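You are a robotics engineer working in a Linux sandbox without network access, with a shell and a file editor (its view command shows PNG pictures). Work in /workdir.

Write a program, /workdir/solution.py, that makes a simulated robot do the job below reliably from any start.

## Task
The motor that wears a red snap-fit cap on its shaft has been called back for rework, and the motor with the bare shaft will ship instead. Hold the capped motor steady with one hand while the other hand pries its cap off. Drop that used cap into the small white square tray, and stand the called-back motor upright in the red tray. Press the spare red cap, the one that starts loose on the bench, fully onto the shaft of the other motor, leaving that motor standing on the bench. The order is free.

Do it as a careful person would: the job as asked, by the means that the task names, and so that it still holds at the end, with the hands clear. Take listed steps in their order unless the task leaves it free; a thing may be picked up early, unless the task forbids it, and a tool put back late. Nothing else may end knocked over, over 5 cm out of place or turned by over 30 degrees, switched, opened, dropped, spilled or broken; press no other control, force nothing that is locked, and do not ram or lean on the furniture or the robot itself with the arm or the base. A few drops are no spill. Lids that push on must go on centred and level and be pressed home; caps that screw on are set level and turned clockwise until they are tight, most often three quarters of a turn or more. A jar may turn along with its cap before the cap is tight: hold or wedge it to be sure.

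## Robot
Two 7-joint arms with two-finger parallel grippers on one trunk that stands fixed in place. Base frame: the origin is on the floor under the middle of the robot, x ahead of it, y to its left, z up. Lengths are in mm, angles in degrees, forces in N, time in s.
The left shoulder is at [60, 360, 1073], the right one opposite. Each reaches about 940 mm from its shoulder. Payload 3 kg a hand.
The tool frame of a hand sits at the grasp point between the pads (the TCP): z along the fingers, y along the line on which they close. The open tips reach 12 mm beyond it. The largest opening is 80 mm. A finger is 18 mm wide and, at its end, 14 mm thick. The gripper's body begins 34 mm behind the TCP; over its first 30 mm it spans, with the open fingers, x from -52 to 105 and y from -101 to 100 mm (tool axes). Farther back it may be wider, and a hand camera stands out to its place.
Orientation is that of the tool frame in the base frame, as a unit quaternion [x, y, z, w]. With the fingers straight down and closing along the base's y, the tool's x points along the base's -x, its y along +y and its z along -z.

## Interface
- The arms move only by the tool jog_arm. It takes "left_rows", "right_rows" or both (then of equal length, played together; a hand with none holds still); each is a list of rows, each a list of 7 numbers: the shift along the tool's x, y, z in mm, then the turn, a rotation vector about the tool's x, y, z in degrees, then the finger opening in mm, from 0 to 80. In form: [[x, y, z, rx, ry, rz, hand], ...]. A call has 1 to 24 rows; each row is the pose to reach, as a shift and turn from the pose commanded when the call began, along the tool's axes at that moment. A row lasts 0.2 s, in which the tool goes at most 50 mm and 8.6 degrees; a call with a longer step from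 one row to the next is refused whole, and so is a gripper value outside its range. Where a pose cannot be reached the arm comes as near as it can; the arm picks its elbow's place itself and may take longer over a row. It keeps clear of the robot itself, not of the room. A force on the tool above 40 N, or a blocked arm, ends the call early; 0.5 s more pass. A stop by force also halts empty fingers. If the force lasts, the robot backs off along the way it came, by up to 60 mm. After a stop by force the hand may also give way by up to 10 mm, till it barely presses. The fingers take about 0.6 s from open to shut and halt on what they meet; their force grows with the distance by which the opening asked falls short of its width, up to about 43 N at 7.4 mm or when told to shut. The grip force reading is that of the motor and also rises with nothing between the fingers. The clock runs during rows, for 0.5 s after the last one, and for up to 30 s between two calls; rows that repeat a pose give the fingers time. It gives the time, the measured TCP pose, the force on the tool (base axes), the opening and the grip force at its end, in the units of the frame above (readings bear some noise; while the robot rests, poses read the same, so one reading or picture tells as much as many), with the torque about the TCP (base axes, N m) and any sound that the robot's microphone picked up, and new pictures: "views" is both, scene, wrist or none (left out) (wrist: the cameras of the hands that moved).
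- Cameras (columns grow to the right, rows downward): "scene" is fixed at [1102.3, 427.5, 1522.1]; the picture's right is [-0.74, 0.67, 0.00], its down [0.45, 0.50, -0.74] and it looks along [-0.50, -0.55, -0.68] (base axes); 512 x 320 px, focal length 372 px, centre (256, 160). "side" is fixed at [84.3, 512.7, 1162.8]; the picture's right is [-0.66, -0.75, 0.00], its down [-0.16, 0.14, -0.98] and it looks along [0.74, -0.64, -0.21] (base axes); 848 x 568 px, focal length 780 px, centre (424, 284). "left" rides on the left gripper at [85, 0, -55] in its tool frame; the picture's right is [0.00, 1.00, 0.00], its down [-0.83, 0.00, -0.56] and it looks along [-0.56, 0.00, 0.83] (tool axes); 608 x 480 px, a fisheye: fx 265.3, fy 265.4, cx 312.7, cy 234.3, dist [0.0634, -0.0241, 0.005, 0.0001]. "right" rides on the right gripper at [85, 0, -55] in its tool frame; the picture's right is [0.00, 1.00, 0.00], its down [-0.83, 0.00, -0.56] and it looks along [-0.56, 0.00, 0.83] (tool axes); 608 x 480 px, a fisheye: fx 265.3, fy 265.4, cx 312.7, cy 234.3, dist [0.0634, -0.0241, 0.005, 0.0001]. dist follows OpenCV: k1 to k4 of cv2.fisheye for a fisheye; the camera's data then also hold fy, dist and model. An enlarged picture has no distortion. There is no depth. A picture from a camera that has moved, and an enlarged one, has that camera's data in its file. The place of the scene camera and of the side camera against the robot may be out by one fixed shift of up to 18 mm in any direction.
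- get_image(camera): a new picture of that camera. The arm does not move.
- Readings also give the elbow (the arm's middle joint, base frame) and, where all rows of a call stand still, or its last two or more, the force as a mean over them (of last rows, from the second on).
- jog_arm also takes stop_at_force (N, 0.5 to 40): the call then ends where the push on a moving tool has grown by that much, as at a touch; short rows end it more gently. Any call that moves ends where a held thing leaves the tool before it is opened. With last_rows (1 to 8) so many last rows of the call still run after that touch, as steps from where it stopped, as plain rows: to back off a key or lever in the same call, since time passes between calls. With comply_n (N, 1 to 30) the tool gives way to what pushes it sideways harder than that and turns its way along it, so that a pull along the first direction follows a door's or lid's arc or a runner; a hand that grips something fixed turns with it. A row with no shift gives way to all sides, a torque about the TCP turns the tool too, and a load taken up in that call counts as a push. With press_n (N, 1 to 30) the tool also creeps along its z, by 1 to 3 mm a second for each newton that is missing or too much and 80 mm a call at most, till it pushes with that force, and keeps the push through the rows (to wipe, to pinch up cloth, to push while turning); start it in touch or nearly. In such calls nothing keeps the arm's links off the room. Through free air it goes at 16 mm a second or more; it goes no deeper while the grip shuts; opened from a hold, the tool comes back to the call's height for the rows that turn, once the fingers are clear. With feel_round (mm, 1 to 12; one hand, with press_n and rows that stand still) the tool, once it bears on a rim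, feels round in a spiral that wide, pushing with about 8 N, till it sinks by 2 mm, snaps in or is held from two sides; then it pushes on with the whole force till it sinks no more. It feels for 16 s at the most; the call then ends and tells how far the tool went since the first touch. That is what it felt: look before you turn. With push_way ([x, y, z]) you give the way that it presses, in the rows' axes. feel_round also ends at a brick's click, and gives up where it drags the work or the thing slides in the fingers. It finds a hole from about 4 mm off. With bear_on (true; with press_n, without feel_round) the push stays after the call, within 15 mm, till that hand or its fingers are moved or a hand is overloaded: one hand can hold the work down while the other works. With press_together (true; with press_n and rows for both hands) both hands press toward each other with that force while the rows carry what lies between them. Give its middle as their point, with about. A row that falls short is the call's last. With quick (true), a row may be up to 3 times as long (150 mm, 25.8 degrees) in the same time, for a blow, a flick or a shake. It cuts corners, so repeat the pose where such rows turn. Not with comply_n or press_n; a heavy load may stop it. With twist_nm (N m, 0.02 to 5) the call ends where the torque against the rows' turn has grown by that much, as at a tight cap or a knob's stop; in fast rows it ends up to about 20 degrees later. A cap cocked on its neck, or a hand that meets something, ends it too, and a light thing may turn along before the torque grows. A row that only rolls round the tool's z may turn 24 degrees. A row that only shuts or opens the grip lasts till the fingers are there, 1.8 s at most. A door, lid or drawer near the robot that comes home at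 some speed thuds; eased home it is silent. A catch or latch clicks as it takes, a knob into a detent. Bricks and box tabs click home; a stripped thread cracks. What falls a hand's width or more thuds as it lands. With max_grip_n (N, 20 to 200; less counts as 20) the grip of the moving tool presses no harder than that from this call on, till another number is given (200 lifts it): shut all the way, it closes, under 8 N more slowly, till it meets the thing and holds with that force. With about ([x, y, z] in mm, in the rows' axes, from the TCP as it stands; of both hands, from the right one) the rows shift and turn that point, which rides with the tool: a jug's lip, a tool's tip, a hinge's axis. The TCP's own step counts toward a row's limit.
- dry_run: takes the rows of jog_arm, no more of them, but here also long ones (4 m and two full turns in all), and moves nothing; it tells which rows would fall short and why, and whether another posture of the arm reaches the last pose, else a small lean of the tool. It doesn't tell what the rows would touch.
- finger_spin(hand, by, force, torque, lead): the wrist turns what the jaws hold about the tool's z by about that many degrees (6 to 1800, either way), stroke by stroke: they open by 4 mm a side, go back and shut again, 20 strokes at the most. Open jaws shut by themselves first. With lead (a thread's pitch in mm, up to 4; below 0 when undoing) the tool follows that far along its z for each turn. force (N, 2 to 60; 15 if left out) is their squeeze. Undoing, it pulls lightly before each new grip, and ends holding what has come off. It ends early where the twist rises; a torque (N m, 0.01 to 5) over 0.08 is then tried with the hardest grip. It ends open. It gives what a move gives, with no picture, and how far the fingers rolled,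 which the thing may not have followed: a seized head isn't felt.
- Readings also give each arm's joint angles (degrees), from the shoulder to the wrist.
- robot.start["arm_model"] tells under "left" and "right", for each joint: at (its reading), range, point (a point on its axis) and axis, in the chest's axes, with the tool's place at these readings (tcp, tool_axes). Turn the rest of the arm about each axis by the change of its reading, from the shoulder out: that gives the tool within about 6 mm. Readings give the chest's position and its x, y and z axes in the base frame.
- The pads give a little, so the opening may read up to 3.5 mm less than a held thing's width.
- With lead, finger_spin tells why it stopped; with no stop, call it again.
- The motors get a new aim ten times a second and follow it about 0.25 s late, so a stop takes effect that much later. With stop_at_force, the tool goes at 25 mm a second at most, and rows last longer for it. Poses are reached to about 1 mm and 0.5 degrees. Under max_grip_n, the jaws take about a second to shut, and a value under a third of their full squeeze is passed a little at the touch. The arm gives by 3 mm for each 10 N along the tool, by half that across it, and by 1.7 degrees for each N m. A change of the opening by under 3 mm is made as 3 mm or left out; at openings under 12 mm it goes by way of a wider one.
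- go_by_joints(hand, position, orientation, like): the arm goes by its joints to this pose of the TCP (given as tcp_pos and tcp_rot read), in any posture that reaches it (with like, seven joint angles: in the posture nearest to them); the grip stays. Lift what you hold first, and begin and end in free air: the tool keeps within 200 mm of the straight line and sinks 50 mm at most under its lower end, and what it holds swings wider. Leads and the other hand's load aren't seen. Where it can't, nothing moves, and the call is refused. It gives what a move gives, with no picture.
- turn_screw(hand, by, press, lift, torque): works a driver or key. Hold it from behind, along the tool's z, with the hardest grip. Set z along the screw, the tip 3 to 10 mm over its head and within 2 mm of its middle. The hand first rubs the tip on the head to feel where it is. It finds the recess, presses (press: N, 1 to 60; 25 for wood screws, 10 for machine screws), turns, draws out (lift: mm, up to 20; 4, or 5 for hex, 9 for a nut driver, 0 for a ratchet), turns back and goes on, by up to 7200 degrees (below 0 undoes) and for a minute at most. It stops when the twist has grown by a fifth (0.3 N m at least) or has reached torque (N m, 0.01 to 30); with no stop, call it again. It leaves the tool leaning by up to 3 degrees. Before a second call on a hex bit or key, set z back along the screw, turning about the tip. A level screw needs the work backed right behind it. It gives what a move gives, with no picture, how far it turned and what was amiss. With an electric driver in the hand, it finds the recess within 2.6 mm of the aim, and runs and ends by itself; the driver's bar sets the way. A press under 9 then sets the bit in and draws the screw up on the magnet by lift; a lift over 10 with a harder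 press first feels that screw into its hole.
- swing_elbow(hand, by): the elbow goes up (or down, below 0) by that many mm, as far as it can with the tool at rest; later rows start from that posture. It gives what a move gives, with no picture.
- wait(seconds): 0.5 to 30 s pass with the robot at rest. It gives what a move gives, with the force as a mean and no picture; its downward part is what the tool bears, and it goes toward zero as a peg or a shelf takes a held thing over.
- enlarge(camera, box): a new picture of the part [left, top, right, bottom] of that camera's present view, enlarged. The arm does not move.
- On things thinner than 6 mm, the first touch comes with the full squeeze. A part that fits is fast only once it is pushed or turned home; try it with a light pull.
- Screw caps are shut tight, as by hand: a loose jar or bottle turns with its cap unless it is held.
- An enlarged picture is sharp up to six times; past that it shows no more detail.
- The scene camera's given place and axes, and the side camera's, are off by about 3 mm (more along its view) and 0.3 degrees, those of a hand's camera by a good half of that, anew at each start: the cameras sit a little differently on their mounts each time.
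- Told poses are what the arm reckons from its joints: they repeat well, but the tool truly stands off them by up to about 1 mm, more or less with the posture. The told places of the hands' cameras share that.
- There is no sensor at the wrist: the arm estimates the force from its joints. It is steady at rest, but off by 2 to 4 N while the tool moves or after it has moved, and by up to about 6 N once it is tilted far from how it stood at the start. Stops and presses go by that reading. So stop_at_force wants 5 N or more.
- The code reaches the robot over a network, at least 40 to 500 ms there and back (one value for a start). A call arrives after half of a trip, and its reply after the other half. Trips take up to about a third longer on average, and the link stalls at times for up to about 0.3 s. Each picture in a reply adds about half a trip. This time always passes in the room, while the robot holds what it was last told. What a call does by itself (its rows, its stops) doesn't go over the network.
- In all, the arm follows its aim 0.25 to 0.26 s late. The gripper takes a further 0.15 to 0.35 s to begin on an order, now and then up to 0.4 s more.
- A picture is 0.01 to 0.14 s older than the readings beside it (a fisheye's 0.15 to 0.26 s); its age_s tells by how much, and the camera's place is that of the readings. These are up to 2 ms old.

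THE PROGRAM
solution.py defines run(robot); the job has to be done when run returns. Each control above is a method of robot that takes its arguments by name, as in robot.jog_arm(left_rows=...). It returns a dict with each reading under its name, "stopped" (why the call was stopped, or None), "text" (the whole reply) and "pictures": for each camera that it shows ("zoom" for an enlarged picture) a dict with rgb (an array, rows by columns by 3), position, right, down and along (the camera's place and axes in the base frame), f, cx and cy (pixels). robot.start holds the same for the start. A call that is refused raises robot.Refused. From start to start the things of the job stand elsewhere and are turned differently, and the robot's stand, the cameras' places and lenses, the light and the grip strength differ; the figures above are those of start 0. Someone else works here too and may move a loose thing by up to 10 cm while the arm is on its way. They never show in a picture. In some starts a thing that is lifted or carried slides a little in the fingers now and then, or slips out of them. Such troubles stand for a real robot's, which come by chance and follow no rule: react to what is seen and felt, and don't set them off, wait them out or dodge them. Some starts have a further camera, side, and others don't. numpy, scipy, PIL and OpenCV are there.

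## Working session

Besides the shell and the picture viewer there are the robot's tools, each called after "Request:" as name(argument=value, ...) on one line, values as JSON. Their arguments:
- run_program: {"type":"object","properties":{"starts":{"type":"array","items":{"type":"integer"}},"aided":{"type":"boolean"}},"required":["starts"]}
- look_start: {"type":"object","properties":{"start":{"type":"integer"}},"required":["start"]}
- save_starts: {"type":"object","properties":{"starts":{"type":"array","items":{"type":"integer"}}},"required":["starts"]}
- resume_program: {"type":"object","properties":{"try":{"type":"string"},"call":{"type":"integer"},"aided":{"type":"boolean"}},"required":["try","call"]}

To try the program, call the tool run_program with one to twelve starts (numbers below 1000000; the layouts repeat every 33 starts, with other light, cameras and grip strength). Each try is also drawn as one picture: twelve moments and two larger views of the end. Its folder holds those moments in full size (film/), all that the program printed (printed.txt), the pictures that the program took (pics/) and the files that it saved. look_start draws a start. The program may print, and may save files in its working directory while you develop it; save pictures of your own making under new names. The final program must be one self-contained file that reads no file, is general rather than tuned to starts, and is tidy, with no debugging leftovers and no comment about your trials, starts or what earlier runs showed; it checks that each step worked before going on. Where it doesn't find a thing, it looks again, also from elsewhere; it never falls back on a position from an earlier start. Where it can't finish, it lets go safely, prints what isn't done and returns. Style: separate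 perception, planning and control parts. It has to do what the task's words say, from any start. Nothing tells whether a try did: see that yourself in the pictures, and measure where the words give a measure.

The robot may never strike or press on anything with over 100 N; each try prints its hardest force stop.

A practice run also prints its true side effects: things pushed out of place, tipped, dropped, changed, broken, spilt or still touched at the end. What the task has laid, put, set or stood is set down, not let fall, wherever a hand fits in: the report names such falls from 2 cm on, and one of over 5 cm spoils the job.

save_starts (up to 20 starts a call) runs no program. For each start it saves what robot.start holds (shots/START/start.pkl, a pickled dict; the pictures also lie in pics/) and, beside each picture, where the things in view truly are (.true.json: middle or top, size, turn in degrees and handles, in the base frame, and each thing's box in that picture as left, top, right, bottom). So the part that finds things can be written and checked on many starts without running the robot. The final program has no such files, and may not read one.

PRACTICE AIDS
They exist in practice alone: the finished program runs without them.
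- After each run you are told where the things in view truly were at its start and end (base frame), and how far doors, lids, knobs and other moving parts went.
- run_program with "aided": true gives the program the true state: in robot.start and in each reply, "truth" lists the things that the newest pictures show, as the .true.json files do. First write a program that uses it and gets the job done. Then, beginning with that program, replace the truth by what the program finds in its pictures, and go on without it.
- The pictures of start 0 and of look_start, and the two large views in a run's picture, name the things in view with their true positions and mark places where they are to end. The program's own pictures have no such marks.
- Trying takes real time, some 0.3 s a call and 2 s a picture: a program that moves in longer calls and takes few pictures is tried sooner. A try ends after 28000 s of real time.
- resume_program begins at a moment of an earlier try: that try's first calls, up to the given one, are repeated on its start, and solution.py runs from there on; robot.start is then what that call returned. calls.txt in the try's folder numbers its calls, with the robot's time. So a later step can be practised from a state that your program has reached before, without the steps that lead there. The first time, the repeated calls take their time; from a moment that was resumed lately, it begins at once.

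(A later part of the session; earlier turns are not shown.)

Request:
run_program(starts=[120,121,122,123,124,125,126,127,128,129,130,131])

```text
start 120: the program ran to its end; ended at 816 s after 235 calls; force stops 0; side effects: none; picture: runs/013_start120/film.png
truly, at the start (base frame, mm): finished motor middle [385.0, 818.0, 840.0], turned 43.0 degrees; shaft cap middle [386.0, 817.0, 902.0], turned 43.0 degrees; white counting cup middle [730.0, 408.0, 818.0], turned -91.0 degrees; red rework tray top [541.0, 796.0, 802.0], turned -130.0 degrees; finished motor middle [338.0, 643.0, 840.0], turned -35.0 degrees; motor shaft middle [337.0, 643.0, 898.0], turned to -0.0 degrees (shut 0.0, open 360.0); shaft cap middle [645.0, 655.0, 811.0], turned 140.0 degrees; red rework tray middle [541.0, 796.0, 821.0], turned -130.0 degrees
truly, at the end (base frame, mm): finished motor middle [540.0, 797.0, 844.0], turned 140.0 degrees; shaft cap middle [732.0, 411.0, 810.0], turned -30.0 degrees; white counting cup middle [730.0, 408.0, 818.0], turned -91.0 degrees; red rework tray top [541.0, 796.0, 802.0], turned -130.0 degrees; finished motor middle [338.0, 643.0, 840.0], turned -35.0 degrees; shaft cap middle [337.0, 643.0, 902.0], turned -154.0 degrees; motor shaft middle [337.0, 643.0, 898.0], turned to 0.0 degrees (shut 0.0, open 360.0); motor shaft middle [540.0, 797.0, 902.0], turned to -1.2 degrees (shut 0.0, open 360.0); red rework tray middle [541.0, 796.0, 821.0], turned -130.0 degrees
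truly, parts that move: motor shaft turns from 0 (shut) to 360 (open) degrees: -0 at the start, -1.2 to -0 on the way, -1.2 at the end; packing bench left drawer slides from 0 (shut) to 340 (open) mm: 66.3 at the start, 66.3 to 66.3 on the way, 66.3 at the end; front carton flap turns from 0 (shut) to 150 (open) degrees: 128.7 at the start, 128.7 to 128.7 on the way, 128.7 at the end; back carton flap turns from 0 (shut) to 150 (open) degrees: 135.3 at the start, 135.3 to 135.3 on the way, 135.3 at the end; front carton flap turns from 0 (shut) to 150 (open) degrees: 125 at the start, 125 to 125 on the way, 125 at the end; motor shaft turns from 0 (shut) to 360 (open) degrees: -0 at the start, -0 to -0 on the way, 0 at the end; motor shaft turns from 0 (shut) to 360 (open) degrees: -0 at the start, -0 to -0 on the way, -0 at the end; blow-off box blow button slides from 0 (shut) to 4 (open) mm: -0 at the start, -0 to -0 on the way, -0 at the end
Setback: dropped on purpose
Setback: dropped on purpose
Setback: dropped on purpose
The job is done.

start 121: the program ran to its end; ended at 986 s after 318 calls; force stops 0; side effects: ship motor/cap tipped; picture: runs/013_start121/film.png
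truly, at the start (base frame, mm): finished motor middle [787.0, 162.0, 851.0], turned -11.0 degrees; shaft cap middle [787.0, 161.0, 913.0], turned -11.0 degrees; white counting cup middle [833.0, -271.0, 829.0], turned 61.0 degrees; red rework tray top [908.0, -11.0, 813.0], turned 73.0 degrees; finished motor middle [647.0, -191.0, 851.0], turned 172.0 degrees; motor shaft middle [647.0, -190.0, 909.0], turned to -0.0 degrees (shut 0.0, open 360.0); front carton flap middle [659.0, -629.0, 997.0], turned to 138.5 degrees (shut 0.0, open 150.0); shaft cap middle [874.0, -156.0, 822.0], turned 85.0 degrees; shipping carton middle [742.0, -636.0, 892.0], turned -95.0 degrees
truly, at the end (base frame, mm): finished motor middle [908.0, -12.0, 855.0], turned -107.0 degrees; shaft cap middle [833.0, -279.0, 826.0], turned 11.0 degrees; white counting cup middle [833.0, -271.0, 829.0], turned 61.0 degrees; red rework tray top [908.0, -11.0, 813.0], turned 73.0 degrees; finished motor middle [647.0, -191.0, 851.0], turned 172.0 degrees; front carton flap middle [659.0, -629.0, 997.0], turned to 138.5 degrees (shut 0.0, open 150.0)
truly, parts that move: motor shaft turns from 0 (shut) to 360 (open) degrees: -0 at the start, -0.1 to -0 on the way, -0 at the end; front carton flap turns from 0 (shut) to 150 (open) degrees: 138.5 at the start, 138.5 to 138.5 on the way, 138.5 at the end; packing bench left drawer slides from 0 (shut) to 340 (open) mm: 0 at the start, 0 to 0 on the way, 0 at the end; blow-off box blow button slides from 0 (shut) to 4 (open) mm: -0 at the start, -0 to -0 on the way, -0 at the end; blow-off box power switch turns from 0 (shut) to 90 (open) degrees: 0 at the start, 0 to 0 on the way, 0 at the end; front carton flap turns from 0 (shut) to 150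 (open) degrees: 138.5 at the start, 138.5 to 138.5 on the way, 138.5 at the end; back carton flap turns from 0 (shut) to 150 (open) degrees: 135.3 at the start, 135.3 to 135.3 on the way, 135.3 at the end; front carton flap turns from 0 (shut) to 150 (open) degrees: 131.4 at the start, 131.4 to 131.4 on the way, 131.4 at the end
Setback: dropped on purpose
Setback: dropped on purpose
Setback: dropped on purpose
Setback: found no way to bring the spare cap to its place
Setback: found no way to bring the spare cap to its place
Not done: the spare cap is not on its shaft.

start 122: the program ran to its end; ended at 1004 s after 366 calls; force stops 0; side effects: none; picture: runs/013_start122/film.png
truly, at the start (base frame, mm): finished motor middle [838.0, 193.0, 835.0], turned -18.0 degrees; shaft cap middle [838.0, 192.0, 897.0], turned -18.0 degrees; white counting cup middle [826.0, -405.0, 813.0], turned 70.0 degrees; red rework tray top [901.0, 8.0, 797.0], turned 31.0 degrees; finished motor middle [645.0, 51.0, 835.0], turned 63.0 degrees; motor shaft middle [646.0, 51.0, 893.0], turned to -0.0 degrees (shut 0.0, open 360.0); shaft cap middle [852.0, -142.0, 806.0], turned 87.0 degrees; desiccant sachet middle [931.0, 194.0, 798.0]; blow-off box blow button middle [833.0, 489.0, 847.0], slid to -0.0 (shut 0.0, open 4.0); red rework tray middle [901.0, 8.0, 816.0], turned 31.0 degrees; packing bench left drawer middle [776.0, -27.0, 682.0], slid to 0.0 (shut 0.0, open 340.0); front carton flap middle [651.0, -621.0, 982.0], turned to 135.3 degrees (shut 0.0, open 150.0)
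truly, at the end (base frame, mm): finished motor middle [901.0, 9.0, 839.0], turned -28.0 degrees; shaft cap middle [804.0, -20.0, 851.0], turned -11.0 degrees; white counting cup middle [826.0, -405.0, 813.0], turned 70.0 degrees; red rework tray top [902.0, 8.0, 797.0], turned 31.0 degrees; finished motor middle [645.0, 51.0, 835.0], turned 63.0 degrees; front carton flap middle [651.0, -621.0, 982.0], turned to 135.3 degrees (shut 0.0, open 150.0)
truly, parts that move: motor shaft turns from 0 (shut) to 360 (open) degrees: -0 at the start, -0.1 to -0 on the way, -0.1 at the end; blow-off box blow button slides from 0 (shut) to 4 (open) mm: -0 at the start, -0 to -0 on the way, -0 at the end; packing bench left drawer slides from 0 (shut) to 340 (open) mm: 0 at the start, 0 to 0 on the way, 0 at the end; front carton flap turns from 0 (shut) to 150 (open) degrees: 135.3 at the start, 135.3 to 135.3 on the way, 135.3 at the end; back carton flap turns from 0 (shut) to 150 (open) degrees: 143.2 at the start, 143.2 to 143.2 on the way, 143.2 at the end; blow-off box power switch turns from 0 (shut) to 90 (open) degrees: 0 at the start, 0 to 0 on the way, 0 at the end; front carton flap turns from 0 (shut) to 150 (open) degrees: 135.3 at the start, 135.3 to 135.3 on the way, 135.3 at the end; front carton flap turns from 0 (shut) to 150 (open) degrees: 120.5 at the start, 120.5 to 120.5 on the way, 120.5 at the end
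Setback: dropped on purpose
Setback: dropped on purpose
Setback: dropped on purpose
Not done: the used cap is not in the white tray.

start 123: the program ran to its end; ended at 658 s after 205 calls; force stops 0; side effects: none; picture: runs/013_start123/film.png
truly, at the start (base frame, mm): finished motor middle [713.0, 123.0, 851.0], turned 33.0 degrees; shaft cap middle [713.0, 123.0, 913.0], turned 33.0 degrees; white counting cup middle [698.0, -363.0, 829.0], turned -155.0 degrees; red rework tray top [900.0, 56.0, 813.0], turned -167.0 degrees; finished motor middle [626.0, -167.0, 851.0], turned -117.0 degrees; motor shaft middle [626.0, -167.0, 909.0], turned to 0.0 degrees (shut 0.0, open 360.0)
truly, at the end (base frame, mm): finished motor middle [923.0, 63.0, 855.0], turned 13.0 degrees; shaft cap middle [714.0, -375.0, 821.0], turned -27.0 degrees; white counting cup middle [698.0, -363.0, 829.0], turned -155.0 degrees; red rework tray top [900.0, 56.0, 813.0], turned -167.0 degrees; finished motor middle [626.0, -167.0, 851.0], turned -117.0 degrees; front carton flap middle [669.0, -625.0, 993.0], turned to 145.6 degrees (shut 0.0, open 150.0)
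truly, parts that move: motor shaft turns from 0 (shut) to 360 (open) degrees: 0 at the start, 0 to 0.3 on the way, -0 at the end; front carton flap turns from 0 (shut) to 150 (open) degrees: 145.6 at the start, 145.6 to 145.6 on the way, 145.6 at the end; back carton flap turns from 0 (shut) to 150 (open) degrees: 135.3 at the start, 135.3 to 135.3 on the way, 135.3 at the end; packing bench left drawer slides from 0 (shut) to 340 (open) mm: 0 at the start, 0 to 0 on the way, 0 at the end; blow-off box blow button slides from 0 (shut) to 4 (open) mm: -0 at the start, -0 to -0 on the way, -0 at the end; blow-off box power switch turns from 0 (shut) to 90 (open) degrees: 0 at the start, 0 to 0 on the way, 0 at the end; blow-off box guard lid turns from 0 (shut) to 100 (open) degrees: -0 at the start, -0 to -0 on the way, -0 at the end; front carton flap turns from 0 (shut) to 150 (open) degrees: 145.6 at the start, 145.6 to 145.6 on the way, 145.6 at the end
Setback: dropped on purpose
Setback: dropped on purpose
The job is done.

start 124: the program ran to its end; ended at 639 s after 202 calls; force stops 0; side effects: none; picture: runs/013_start124/film.png
truly, at the start (base frame, mm): finished motor middle [756.0, 216.0, 834.0], turned -28.0 degrees; shaft cap middle [756.0, 215.0, 896.0], turned -28.0 degrees; white counting cup middle [663.0, -321.0, 812.0], turned 33.0 degrees; red rework tray top [897.0, 84.0, 796.0], turned 178.0 degrees; finished motor middle [687.0, -1.0, 834.0], turned -81.0 degrees; motor shaft middle [686.0, -1.0, 892.0], turned to -0.0 degrees (shut 0.0, open 360.0); shaft cap middle [852.0, -85.0, 805.0], turned 88.0 degrees; front carton flap middle [664.0, -570.0, 978.0], turned to 142.3 degrees (shut 0.0, open 150.0);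 blow-off box blow button middle [814.0, 545.0, 846.0], slid to -0.0 (shut 0.0, open 4.0)
truly, at the end (base frame, mm): finished motor middle [896.0, 84.0, 838.0], turned -76.0 degrees; shaft cap middle [641.0, -323.0, 809.0], turned -63.0 degrees; white counting cup middle [663.0, -321.0, 812.0], turned 33.0 degrees; red rework tray top [896.0, 84.0, 796.0], turned 179.0 degrees; finished motor middle [687.0, -1.0, 834.0], turned -81.0 degrees; front carton flap middle [664.0, -570.0, 978.0], turned to 142.3 degrees (shut 0.0, open 150.0)
truly, parts that move: motor shaft turns from 0 (shut) to 360 (open) degrees: -0 at the start, -0.4 to -0 on the way, 0 at the end; front carton flap turns from 0 (shut) to 150 (open) degrees: 142.3 at the start, 142.3 to 142.3 on the way, 142.3 at the end; blow-off box blow button slides from 0 (shut) to 4 (open) mm: -0 at the start, -0 to -0 on the way, -0 at the end; back carton flap turns from 0 (shut) to 150 (open) degrees: 144.9 at the start, 144.9 to 144.9 on the way, 144.9 at the end; packing bench left drawer slides from 0 (shut) to 340 (open) mm: 0 at the start, 0 to 0 on the way, 0 at the end; blow-off box power switch turns from 0 (shut) to 90 (open) degrees: 0 at the start, 0 to 0 on the way, 0 at the end; front carton flap turns from 0 (shut) to 150 (open) degrees: 142.3 at the start, 142.3 to 142.3 on the way, 142.3 at the end; front carton flap turns from 0 (shut) to 150 (open) degrees: 125.6 at the start, 125.6 to 125.6 on the way, 125.6 at the end
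Setback: dropped on purpose
Setback: dropped on purpose
The job is done.

start 125: the program did not end by itself; ended at 374 s after 128 calls; force stops 0; side effects: ship motor/cap is still touched; picture: runs/013_start125/film.png
truly, at the start (base frame, mm): finished motor middle [729.0, 201.0, 836.0], turned -83.0 degrees; shaft cap middle [728.0, 201.0, 898.0], turned -83.0 degrees; white counting cup middle [732.0, -431.0, 814.0], turned 16.0 degrees; red rework tray top [894.0, 54.0, 798.0], turned -10.0 degrees; finished motor middle [625.0, -72.0, 836.0], turned -78.0 degrees; motor shaft middle [624.0, -72.0, 893.0], turned to 0.0 degrees (shut 0.0, open 360.0); front carton flap middle [650.0, -622.0, 979.0], turned to 143.5 degrees (shut 0.0, open 150.0)
truly, at the end (base frame, mm): finished motor middle [729.0, 201.0, 836.0], turned -83.0 degrees; shaft cap middle [728.0, 201.0, 898.0], turned -83.0 degrees; white counting cup middle [732.0, -431.0, 814.0], turned 16.0 degrees; red rework tray top [894.0, 54.0, 798.0], turned -10.0 degrees; finished motor middle [625.0, -72.0, 836.0], turned -78.0 degrees; shaft cap middle [624.0, -69.0, 918.0], turned -81.0 degrees; motor shaft middle [624.0, -72.0, 893.0], turned to 1.1 degrees (shut 0.0, open 360.0); packing bench left drawer middle [770.0, -27.0, 683.0], slid to 0.0 (shut 0.0, open 340.0); red rework tray middle [894.0, 54.0, 816.0], turned -10.0 degrees; desiccant sachet middle [923.0, 196.0, 798.0]
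truly, parts that move: motor shaft turns from 0 (shut) to 360 (open) degrees: 0 at the start, 0 to 1.1 on the way, 1.1 at the end; front carton flap turns from 0 (shut) to 150 (open) degrees: 143.5 at the start, 143.5 to 143.5 on the way, 143.5 at the end; blow-off box blow button slides from 0 (shut) to 4 (open) mm: -0 at the start, -0 to -0 on the way, -0 at the end; blow-off box power switch turns from 0 (shut) to 90 (open) degrees: 0 at the start, 0 to 0 on the way, 0 at the end; front carton flap turns from 0 (shut) to 150 (open) degrees: 143.5 at the start, 143.5 to 143.5 on the way, 143.5 at the end; back carton flap turns from 0 (shut) to 150 (open) degrees: 135.3 at the start, 135.3 to 135.3 on the way, 135.3 at the end; front carton flap turns from 0 (shut) to 150 (open) degrees: 128.8 at the start, 128.8 to 128.8 on the way, 128.8 at the end; packing bench left drawer slides from 0 (shut) to 340 (open) mm: 0 at the start, 0 to 0 on the way, 0 at the end
Setback: dropped on purpose
Setback: lost sight of the motor that ships
Setback: found no way to bring the spare cap to its place

start 126: the program ran to its end; ended at 795 s after 249 calls; force stops 0; side effects: ship motor/cap tipped; picture: runs/013_start126/film.png
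truly, at the start (base frame, mm): finished motor middle [685.0, 296.0, 833.0], turned -34.0 degrees; shaft cap middle [685.0, 295.0, 895.0], turned -34.0 degrees; white counting cup middle [942.0, -120.0, 811.0], turned -164.0 degrees; red rework tray top [888.0, 173.0, 795.0], turned -176.0 degrees; finished motor middle [705.0, 0.0, 833.0], turned -147.0 degrees; motor shaft middle [705.0, 1.0, 891.0], turned to 0.0 degrees (shut 0.0, open 360.0); front carton flap middle [768.0, -514.0, 984.0], turned to 122.4 degrees (shut 0.0, open 150.0)
truly, at the end (base frame, mm): finished motor middle [880.0, 179.0, 837.0], turned -8.0 degrees; shaft cap middle [943.0, -125.0, 803.0], turned 12.0 degrees; white counting cup middle [942.0, -120.0, 811.0], turned -164.0 degrees; finished motor middle [724.0, -37.0, 833.0], turned -168.0 degrees; front carton flap middle [768.0, -514.0, 984.0], turned to 122.4 degrees (shut 0.0, open 150.0)
truly, parts that move: motor shaft turns from 0 (shut) to 360 (open) degrees: 0 at the start, 0 to 1.2 on the way, -0 at the end; front carton flap turns from 0 (shut) to 150 (open) degrees: 122.4 at the start, 122.4 to 122.4 on the way, 122.4 at the end; back carton flap turns from 0 (shut) to 150 (open) degrees: 131.2 at the start, 131.2 to 131.2 on the way, 131.2 at the end; blow-off box blow button slides from 0 (shut) to 4 (open) mm: -0 at the start, -0 to -0 on the way, -0 at the end; packing bench left drawer slides from 0 (shut) to 340 (open) mm: 0 at the start, 0 to 0 on the way, 0 at the end; blow-off box power switch turns from 0 (shut) to 90 (open) degrees: 0 at the start, 0 to 0 on the way, 0 at the end; front carton flap turns from 0 (shut) to 150 (open) degrees: 122.4 at the start, 122.4 to 122.4 on the way, 122.4 at the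 end; front carton flap turns from 0 (shut) to 150 (open) degrees: 139 at the start, 139 to 139 on the way, 139 at the end
Setback: dropped on purpose
Setback: dropped on purpose
Setback: dropped on purpose
Setback: the hand met something on its way to the spare cap
Setback: dropped on purpose
Not done: the spare cap is not on its shaft.

start 127: the program did not end by itself; ended at 113 s after 51 calls; force stops 0; side effects: none; picture: runs/013_start127/film.png
truly, at the start (base frame, mm): finished motor middle [573.0, -391.0, 849.0], turned 64.0 degrees; shaft cap middle [574.0, -392.0, 911.0], turned 64.0 degrees; white counting cup middle [454.0, -707.0, 827.0], turned 144.0 degrees; red rework tray top [712.0, -564.0, 811.0], turned 125.0 degrees; finished motor middle [410.0, -444.0, 849.0], turned 154.0 degrees; motor shaft middle [410.0, -443.0, 906.0], turned to -0.0 degrees (shut 0.0, open 360.0); shaft cap middle [551.0, -644.0, 819.0], turned 47.0 degrees
truly, at the end (base frame, mm): finished motor middle [573.0, -391.0, 849.0], turned 64.0 degrees; shaft cap middle [574.0, -392.0, 911.0], turned 64.0 degrees; white counting cup middle [454.0, -707.0, 827.0], turned 144.0 degrees; red rework tray top [712.0, -564.0, 811.0], turned 125.0 degrees; finished motor middle [410.0, -444.0, 849.0], turned 154.0 degrees; motor shaft middle [410.0, -443.0, 906.0], turned to -0.0 degrees (shut 0.0, open 360.0); red rework tray middle [712.0, -564.0, 829.0], turned 125.0 degrees; shaft cap middle [498.0, -570.0, 819.0], turned 14.0 degrees; desiccant sachet middle [826.0, -435.0, 811.0]; packing bench left drawer middle [565.0, -508.0, 696.0], slid to 0.0 (shut 0.0, open 340.0); desiccant sachet middle [907.0, -510.0, 811.0]; test record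 middle [810.0, -733.0, 807.0], its own corners [[792.0, -606.0, 807.0], [684.0, -707.0, 807.0], [828.0, -860.0, 807.0], [936.0, -759.0, 807.0]], 100% lying open
truly, parts that move: motor shaft turns from 0 (shut) to 360 (open) degrees: -0 at the start, -0 to -0 on the way, -0 at the end; front carton flap turns from 0 (shut) to 150 (open) degrees: 122.8 at the start, 122.8 to 122.8 on the way, 122.8 at the end; back carton flap turns from 0 (shut) to 150 (open) degrees: 146 at the start, 146 to 146 on the way, 146 at the end; back carton flap turns from 0 (shut) to 150 (open) degrees: 146 at the start, 146 to 146 on the way, 146 at the end; front carton flap turns from 0 (shut) to 150 (open) degrees: 122.8 at the start, 122.8 to 122.8 on the way, 122.8 at the end; front carton flap turns from 0 (shut) to 150 (open) degrees: 124.1 at the start, 124.1 to 124.1 on the way, 124.1 at the end; back carton flap turns from 0 (shut) to 150 (open) degrees: 142.1 at the start, 142.1 to 142.1 on the way, 142.1 at the end; packing bench left drawer slides from 0 (shut) to 340 (open) mm: 0 at the start, 0 to 0 on the way, 0 at the end
Setback: dropped on purpose

start 128: the program did not end by itself; ended at 125 s after 60 calls; force stops 0; side effects: none; picture: runs/013_start128/film.png
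truly, at the start (base frame, mm): finished motor middle [782.0, 399.0, 842.0], turned -80.0 degrees; shaft cap middle [781.0, 399.0, 904.0], turned -80.0 degrees; white counting cup middle [778.0, -34.0, 820.0], turned 2.0 degrees; red rework tray top [890.0, 268.0, 804.0], turned -174.0 degrees; finished motor middle [715.0, 88.0, 842.0], turned -81.0 degrees; motor shaft middle [714.0, 88.0, 900.0], turned to 0.0 degrees (shut 0.0, open 360.0); shaft cap middle [884.0, 56.0, 812.0], turned 97.0 degrees; front carton flap middle [768.0, -450.0, 986.0], turned to 141.8 degrees (shut 0.0, open 150.0); blow-off box blow button middle [756.0, 675.0, 854.0], slid to -0.0 (shut 0.0, open 4.0)
truly, at the end (base frame, mm): finished motor middle [782.0, 399.0, 842.0], turned -80.0 degrees; shaft cap middle [781.0, 399.0, 904.0], turned -80.0 degrees; white counting cup middle [778.0, -34.0, 820.0], turned 2.0 degrees; red rework tray top [890.0, 268.0, 804.0], turned -174.0 degrees; finished motor middle [715.0, 88.0, 842.0], turned -81.0 degrees; motor shaft middle [714.0, 88.0, 900.0], turned to 0.0 degrees (shut 0.0, open 360.0); shaft cap middle [861.0, 61.0, 812.0], turned 94.0 degrees; red rework tray middle [890.0, 268.0, 822.0], turned -174.0 degrees; front carton flap middle [768.0, -450.0, 986.0], turned to 141.8 degrees (shut 0.0, open 150.0); packing bench left drawer middle [790.0, 156.0, 689.0], slid to 0.0 (shut 0.0, open 340.0)
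truly, parts that move: motor shaft turns from 0 (shut) to 360 (open) degrees: 0 at the start, 0 to 0 on the way, 0 at the end; front carton flap turns from 0 (shut) to 150 (open) degrees: 141.8 at the start, 141.8 to 141.8 on the way, 141.8 at the end; blow-off box blow button slides from 0 (shut) to 4 (open) mm: -0 at the start, -0 to -0 on the way, -0 at the end; back carton flap turns from 0 (shut) to 150 (open) degrees: 125.8 at the start, 125.8 to 125.8 on the way, 125.8 at the end; packing bench left drawer slides from 0 (shut) to 340 (open) mm: 0 at the start, 0 to 0 on the way, 0 at the end; front carton flap turns from 0 (shut) to 150 (open) degrees: 141.8 at the start, 141.8 to 141.8 on the way, 141.8 at the end; front carton flap turns from 0 (shut) to 150 (open) degrees: 142.2 at the start, 142.2 to 142.2 on the way, 142.2 at the end
Setback: dropped on purpose

start 129: the program ran to its end; ended at 809 s after 256 calls; force stops 0; side effects: unbalanced tray was pushed out of place; picture: runs/013_start129/film.png
truly, at the start (base frame, mm): finished motor middle [741.0, 150.0, 844.0], turned 102.0 degrees; shaft cap middle [742.0, 150.0, 906.0], turned 102.0 degrees; white counting cup middle [599.0, -501.0, 822.0], turned -90.0 degrees; red rework tray top [796.0, -28.0, 806.0], turned -9.0 degrees; finished motor middle [643.0, -204.0, 844.0], turned 99.0 degrees; motor shaft middle [644.0, -204.0, 902.0], turned to -0.0 degrees (shut 0.0, open 360.0); shaft cap middle [838.0, -206.0, 814.0], turned 85.0 degrees; front carton flap middle [633.0, -680.0, 995.0], turned to 119.4 degrees (shut 0.0, open 150.0); red rework tray middle [796.0, -28.0, 824.0], turned -9.0 degrees
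truly, at the end (base frame, mm): finished motor middle [794.0, -175.0, 848.0], turned 60.0 degrees; shaft cap middle [625.0, -512.0, 814.0], turned 75.0 degrees; white counting cup middle [599.0, -501.0, 822.0], turned -90.0 degrees; red rework tray top [796.0, -174.0, 806.0], turned 31.0 degrees; finished motor middle [643.0, -204.0, 844.0], turned 99.0 degrees; front carton flap middle [633.0, -680.0, 995.0], turned to 119.4 degrees (shut 0.0, open 150.0); shipping carton middle [708.0, -687.0, 884.0], turned -95.0 degrees
truly, parts that move: motor shaft turns from 0 (shut) to 360 (open) degrees: -0 at the start, -0 to 0.6 on the way, -0 at the end; front carton flap turns from 0 (shut) to 150 (open) degrees: 119.4 at the start, 119.4 to 119.4 on the way, 119.4 at the end; blow-off box blow button slides from 0 (shut) to 4 (open) mm: -0 at the start, -0 to -0 on the way, -0 at the end; back carton flap turns from 0 (shut) to 150 (open) degrees: 126.5 at the start, 126.5 to 126.5 on the way, 126.5 at the end; front carton flap turns from 0 (shut) to 150 (open) degrees: 119.4 at the start, 119.4 to 119.4 on the way, 119.4 at the end; front carton flap turns from 0 (shut) to 150 (open) degrees: 130.1 at the start, 130.1 to 130.1 on the way, 130.1 at the end; packing bench left drawer slides from 0 (shut) to 340 (open) mm: 0 at the start, 0 to 0 on the way, 0 at the end; blow-off box power switch turns from 0 (shut) to 90 (open) degrees: 0 at the start, 0 to 0 on the way, 0 at the end
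Setback: dropped on purpose
Setback: dropped on purpose
Setback: dropped on purpose
The job is done.

start 130: the program ran to its end; ended at 1215 s after 402 calls; force stops 0; side effects: ship motor tipped; unbalanced tray was pushed out of place; picture: runs/013_start130/film.png
truly, at the start (base frame, mm): finished motor middle [729.0, 86.0, 846.0], turned 113.0 degrees; shaft cap middle [730.0, 86.0, 908.0], turned 113.0 degrees; white counting cup middle [694.0, -329.0, 824.0], turned 15.0 degrees; red rework tray top [894.0, 42.0, 808.0], turned 179.0 degrees; finished motor middle [730.0, -117.0, 846.0], turned 135.0 degrees; motor shaft middle [731.0, -117.0, 904.0], turned to 0.0 degrees (shut 0.0, open 360.0); front carton flap middle [669.0, -614.0, 992.0], turned to 135.3 degrees (shut 0.0, open 150.0)
truly, at the end (base frame, mm): finished motor middle [712.0, 64.0, 835.0], turned 86.0 degrees; shaft cap middle [728.0, -320.0, 816.0], turned -167.0 degrees; white counting cup middle [694.0, -329.0, 824.0], turned 15.0 degrees; finished motor middle [730.0, -117.0, 846.0], turned 135.0 degrees; front carton flap middle [669.0, -614.0, 992.0], turned to 135.3 degrees (shut 0.0, open 150.0)
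truly, parts that move: motor shaft turns from 0 (shut) to 360 (open) degrees: 0 at the start, 0 to 0.3 on the way, -0 at the end; front carton flap turns from 0 (shut) to 150 (open) degrees: 135.3 at the start, 135.3 to 135.3 on the way, 135.3 at the end; back carton flap turns from 0 (shut) to 150 (open) degrees: 127.8 at the start, 127.8 to 127.8 on the way, 127.8 at the end; packing bench left drawer slides from 0 (shut) to 340 (open) mm: 0 at the start, 0 to 0 on the way, 0 at the end; blow-off box blow button slides from 0 (shut) to 4 (open) mm: -0 at the start, -0 to -0 on the way, -0 at the end; blow-off box power switch turns from 0 (shut) to 90 (open) degrees: 0 at the start, 0 to 0 on the way, 0 at the end; front carton flap turns from 0 (shut) to 150 (open) degrees: 135.3 at the start, 135.3 to 135.3 on the way, 135.3 at the end; front carton flap turns from 0 (shut) to 150 (open) degrees: 135.3 at the start, 135.3 to 135.3 on the way, 135.3 at the end
Setback: dropped on purpose
Setback: dropped on purpose
Setback: dropped on purpose
Setback: lost sight of the called-back motor
Setback: lost sight of the called-back motor
Setback: lost sight of the called-back motor
Setback: lost sight of the called-back motor
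Setback: lost sight of the called-back motor
Setback: lost sight of the called-back motor
Setback: lost sight of the called-back motor
Setback: lost sight of the called-back motor
Setback: lost sight of the called-back motor
Not done: the called-back motor has not been stood in the red tray.

start 131: the program ran to its end; ended at 699 s after 230 calls; force stops 0; side effects: ship motor/cap tipped; picture: runs/013_start131/film.png
truly, at the start (base frame, mm): finished motor middle [832.0, 266.0, 848.0], turned -98.0 degrees; shaft cap middle [831.0, 266.0, 910.0], turned -98.0 degrees; white counting cup middle [899.0, -415.0, 826.0], turned -139.0 degrees; red rework tray top [774.0, 39.0, 810.0], turned -100.0 degrees; finished motor middle [809.0, -210.0, 848.0], turned 155.0 degrees; motor shaft middle [810.0, -209.0, 906.0], turned to 0.0 degrees (shut 0.0, open 360.0); red rework tray middle [774.0, 39.0, 828.0], turned -100.0 degrees; front carton flap middle [771.0, -616.0, 996.0], turned to 132.2 degrees (shut 0.0, open 150.0); blow-off box blow button middle [851.0, 506.0, 860.0], slid to -0.0 (shut 0.0, open 4.0)
truly, at the end (base frame, mm): finished motor middle [774.0, 38.0, 852.0], turned 169.0 degrees; shaft cap middle [915.0, -408.0, 822.0], turned -40.0 degrees; white counting cup middle [899.0, -415.0, 826.0], turned -139.0 degrees; red rework tray top [774.0, 39.0, 810.0], turned -100.0 degrees; finished motor middle [809.0, -210.0, 848.0], turned 155.0 degrees; front carton flap middle [771.0, -616.0, 996.0], turned to 132.2 degrees (shut 0.0, open 150.0)
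truly, parts that move: motor shaft turns from 0 (shut) to 360 (open) degrees: 0 at the start, 0 to 0 on the way, 0 at the end; front carton flap turns from 0 (shut) to 150 (open) degrees: 132.2 at the start, 132.2 to 132.2 on the way, 132.2 at the end; blow-off box blow button slides from 0 (shut) to 4 (open) mm: -0 at the start, -0 to -0 on the way, -0 at the end; packing bench left drawer slides from 0 (shut) to 340 (open) mm: 65.8 at the start, 65.8 to 65.8 on the way, 65.8 at the end; blow-off box power switch turns from 0 (shut) to 90 (open) degrees: 0 at the start, 0 to 0 on the way, 0 at the end; front carton flap turns from 0 (shut) to 150 (open) degrees: 132.2 at the start, 132.2 to 132.2 on the way, 132.2 at the end; back carton flap turns from 0 (shut) to 150 (open) degrees: 119.9 at the start, 119.9 to 119.9 on the way, 119.9 at the end; front carton flap turns from 0 (shut) to 150 (open) degrees: 135.3 at the start, 135.3 to 135.3 on the way, 135.3 at the end
Setback: dropped on purpose
Setback: dropped on purpose
Setback: dropped on purpose
Setback: stopped in row 4 (left hand): the held thing left the tool; the commanded pose is now the measured one
Not done: the spare cap is not on its shaft.
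```

```bash
cd /workdir && ls && wc -l src/*.py && ls runs | tail -30 && cat lg.sh build.sh dev/trace.py dev/drop.py
```

```text
build.sh
dev
lg.sh
mont.py
pics
runs
shots
solution.py
src
start0
tr.py
  128 src/a_head.py
  198 src/b1_shapes.py
  246 src/b2_view.py
  176 src/b3_scene.py
  112 src/b4_stock.py
  171 src/c_robot.py
  151 src/d1_motion.py
  287 src/d2_plans.py
  125 src/e_control.py
  375 src/f_job.py
 1969 total
011_start102
011_start103
011_start104
011_start105
011_start106
011_start99
012_start107
012_start108
012_start109
012_start110
012_start111
012_start112
012_start113
012_start114
012_start115
012_start117
012_start118
012_start119
013_start120
013_start121
013_start122
013_start123
013_start124
013_start125
013_start126
013_start127
013_start128
013_start129
013_start130
013_start131
# brief logs of the newest run batch
cd /workdir; n=${1:-$(ls runs | grep _start | tail -1 | cut -c1-3)}
for d in runs/${n}_start*; do echo "== ${d#runs/}"; grep -E "SETBACK|moved|lost|insert|pressed|set down True" $d/log.txt | cut -c1-130; done
cd /workdir; (cat src/*.py dev/trace.py; echo; cat $* /dev/null) > solution.py; python -c "import solution"


import pickle, time
_n = [0, time.time()]
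np.set_printoptions(precision=1, suppress=True, linewidth=200)
def _desc(st):
    z=st.pose.R[:,2]; return f"{st.hand[0]} {np.round(st.pose.p)} az{azimuth(z):.0f} lean{np.degrees(np.arccos(-z[2])):.0f}{'A' if st.pose.R[2,0]>0 else 'B'} h{(st.grip.p+3*st.grip.R[:,2])[2]:.0f} c{st.cost:.1f}"
def trace(text, worker, views=(), step=None):
    SH=[BARE_MOTOR,CAPPED_MOTOR,RED_TRAY,WHITE_TRAY,CAP]; _n[0]+=1; th=worker.scene.things
    if isinstance(step,Pry): text+=' pry '+_desc(step.hold)+' / '+_desc(step.pull)
    elif isinstance(step,Press): text+=' press '+_desc(step.grasp)
    elif step: text+=f' {step.name}->{step.goal.host} '+_desc(step.grasp)
    if text=='survey': text+=f' z{worker.scene.bench.z:.1f} n{len(views)} '+' '.join(f"{n}{'*' if t.shape is CAPPED_MOTOR else ''}{'' if t.upright else '~'}{np.round(t.middle).astype(int)}" for n,t in th.items())
    with open('log.txt','a') as f: print(_n[0],f"t{worker.arms['left'].readings['t']:.0f}",text,file=f)
    if views: pickle.dump(([{k:(cv2.imencode('.png',x.astype(np.uint8))[1] if k=='rgb' else (x.p,x.R) if k=='camera' else x) for k,x in v.__dict__.items() if k in('rgb','size','camera','eye','focal','centre','bend','robot_balls')} for v in views],{n:(SH.index(t.shape),t.pose.p,t.pose.R) for n,t in th.items()},worker.scene.bench.z),open(f'v{_n[0]}.pkl','wb'))

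_jog0=Arm._jog; _drops={}; _rng=np.random.default_rng(); _W=[]
_init0=Worker.__init__
def _init(self,robot): _init0(self,robot); _W.append(self)
Worker.__init__=_init
def _jog(self,poses,**o):
    if self.load and not o and len(poses)>8 and _drops.get(self.load,0)<1 and _rng.random()<0.7:
        _drops[self.load]=_drops.get(self.load,0)+1
        k=int(_rng.integers(1,len(poses)-4)); poses=poses[:k+4]; w=_W[0]
        rows=[[*self.aim.to_local(p.p),*to_rotvec(self.aim.R.T@p.R),0 if i<k else min(self.width+14,80)] for i,p in enumerate(poses)]
        self._take(self.robot.jog_arm(**{f"{self.hand}_rows":np.round(rows,3).tolist()})); self.aim=poses[-1]
        at=poses[k+1]@self.grip.inverse()
        trace(f"DROP {self.load} at {np.round(at.p-w.scene.bench.z*UP)} tilt {np.degrees(np.arccos(min(at.R[2,2],1))):.0f}",w)
        self.opening=rows[-1][-1]; self.readings[f"{self.hand}_gripper_width"]=0.0
        return "dropped on purpose"
    return _jog0(self,poses,**o)
Arm._jog=_jog
```

```bash
cd /workdir && for s in 125 127 128; do echo "=== $s"; ls runs/013_start$s | head -30; tail -25 runs/013_start$s/log.txt; echo; tail -5 runs/013_start$s/printed.txt; tail -3 runs/013_start$s/calls.txt | cut -c1-200; done
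```

```text
=== 125
calls.txt
film
film.png
log.txt
pics
printed.txt
solution.py
v1.pkl
v10.pkl
v11.pkl
v12.pkl
v13.pkl
v14.pkl
v16.pkl
v18.pkl
v19.pkl
v20.pkl
v21.pkl
v22.pkl
v23.pkl
v24.pkl
v25.pkl
v26.pkl
v27.pkl
v28.pkl
v29.pkl
v3.pkl
v4.pkl
v5.pkl
v8.pkl
6 t100 DROP spare at [ 795. -123.   18.] tilt 0
7 t100 SETBACK dropped on purpose
8 t202 survey z793.0 n6 tray[892  54 815] rework*[728 201 835] shipping[625 -72 836] cup[ 732 -430  812] spare~[ 798 -143  802]
9 t202 step spare->shipping r [ 799. -140.  809.] az-101 lean15A h14 c17.7
10 t222 glance spare
11 t225 glance spare
12 t225 grasp spare [-0.5 -0.7  0. ]
13 t248 glance None
14 t252 lost shipping
15 t252 SETBACK lost sight of the motor that ships
16 t304 survey z793.0 n6 tray[893  55 814] rework*[728 201 836] shipping[624 -72 835] cup[ 732 -430  813] spare[625 -71 919]
17 t304 step spare->shipping r [627. -72. 927.] az142 lean37A h17 c1.0
18 t322 glance spare
19 t326 glance spare
20 t326 grasp spare [-0.   0.4  0. ]
21 t340 glance shipping
22 t340 in hand [ -3.  -0. -10.] [ 0.  -8.5 -0. ] e0.79
23 t344 glance shipping
24 t344 in hand [-0.7  0.4 -6.4] [-0.  11.7 -0.1] e0.76
25 t348 glance shipping
26 t348 in hand [-0.1 -0.2 -2.2] [-0.  -0.6  0. ] e0.78
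27 t351 glance shipping
28 t351 in hand [ 0.2 -0.1  1.1] [-0.1  0.2  0. ] e0.85
29 t351 aim
30 t359 insert [0. 0.] True [-0.2 -0.   5.2] [ 0.8 -1.3 -0.3]

Setback: dropped on purpose
Setback: lost sight of the motor that ships
Setback: found no way to bring the spare cap to its place
126 370.0 s jog_arm
127 371.6 s jog_arm
128 374.2 s jog_arm
=== 127
calls.txt
film
film.png
log.txt
pics
printed.txt
solution.py
v1.pkl
v3.pkl
v4.pkl
v5.pkl
1 t46 survey z804.5 n8 tray[ 713 -565  827] rework*[ 575 -392  846] shipping[ 411 -443  847] cup[ 455 -708  824] spare[ 552 -645  817]
2 t46 step spare->shipping r [ 553. -644.  824.] az-120 lean38A h17 c2.4
3 t68 glance spare
4 t71 glance spare
5 t71 grasp spare [-1.2  0.5  0. ]
6 t87 DROP spare at [ 503. -576.   18.] tilt 0
7 t87 SETBACK dropped on purpose

Setback: dropped on purpose
49 111.6 s go_by_joints
50 112.9 s wait
51 113.2 s get_image
=== 128
calls.txt
film
film.png
log.txt
pics
printed.txt
solution.py
v1.pkl
v3.pkl
v4.pkl
v5.pkl
1 t49 survey z798.3 n8 tray[891 267 820] shipping[714  88 841] rework*[783 399 840] cup[779 -35 818] spare[885  56 811]
2 t49 step spare->shipping l [884.  58. 818.] az-60 lean45A h17 c5.2
3 t70 glance spare
4 t73 glance spare
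5 t73 grasp spare [-0.6  0.5  0. ]
6 t87 DROP spare at [861.  61.  72.] tilt 0
7 t87 SETBACK dropped on purpose

Setback: dropped on purpose
58 122.8 s go_by_joints
59 124.2 s wait
60 124.5 s get_image
```

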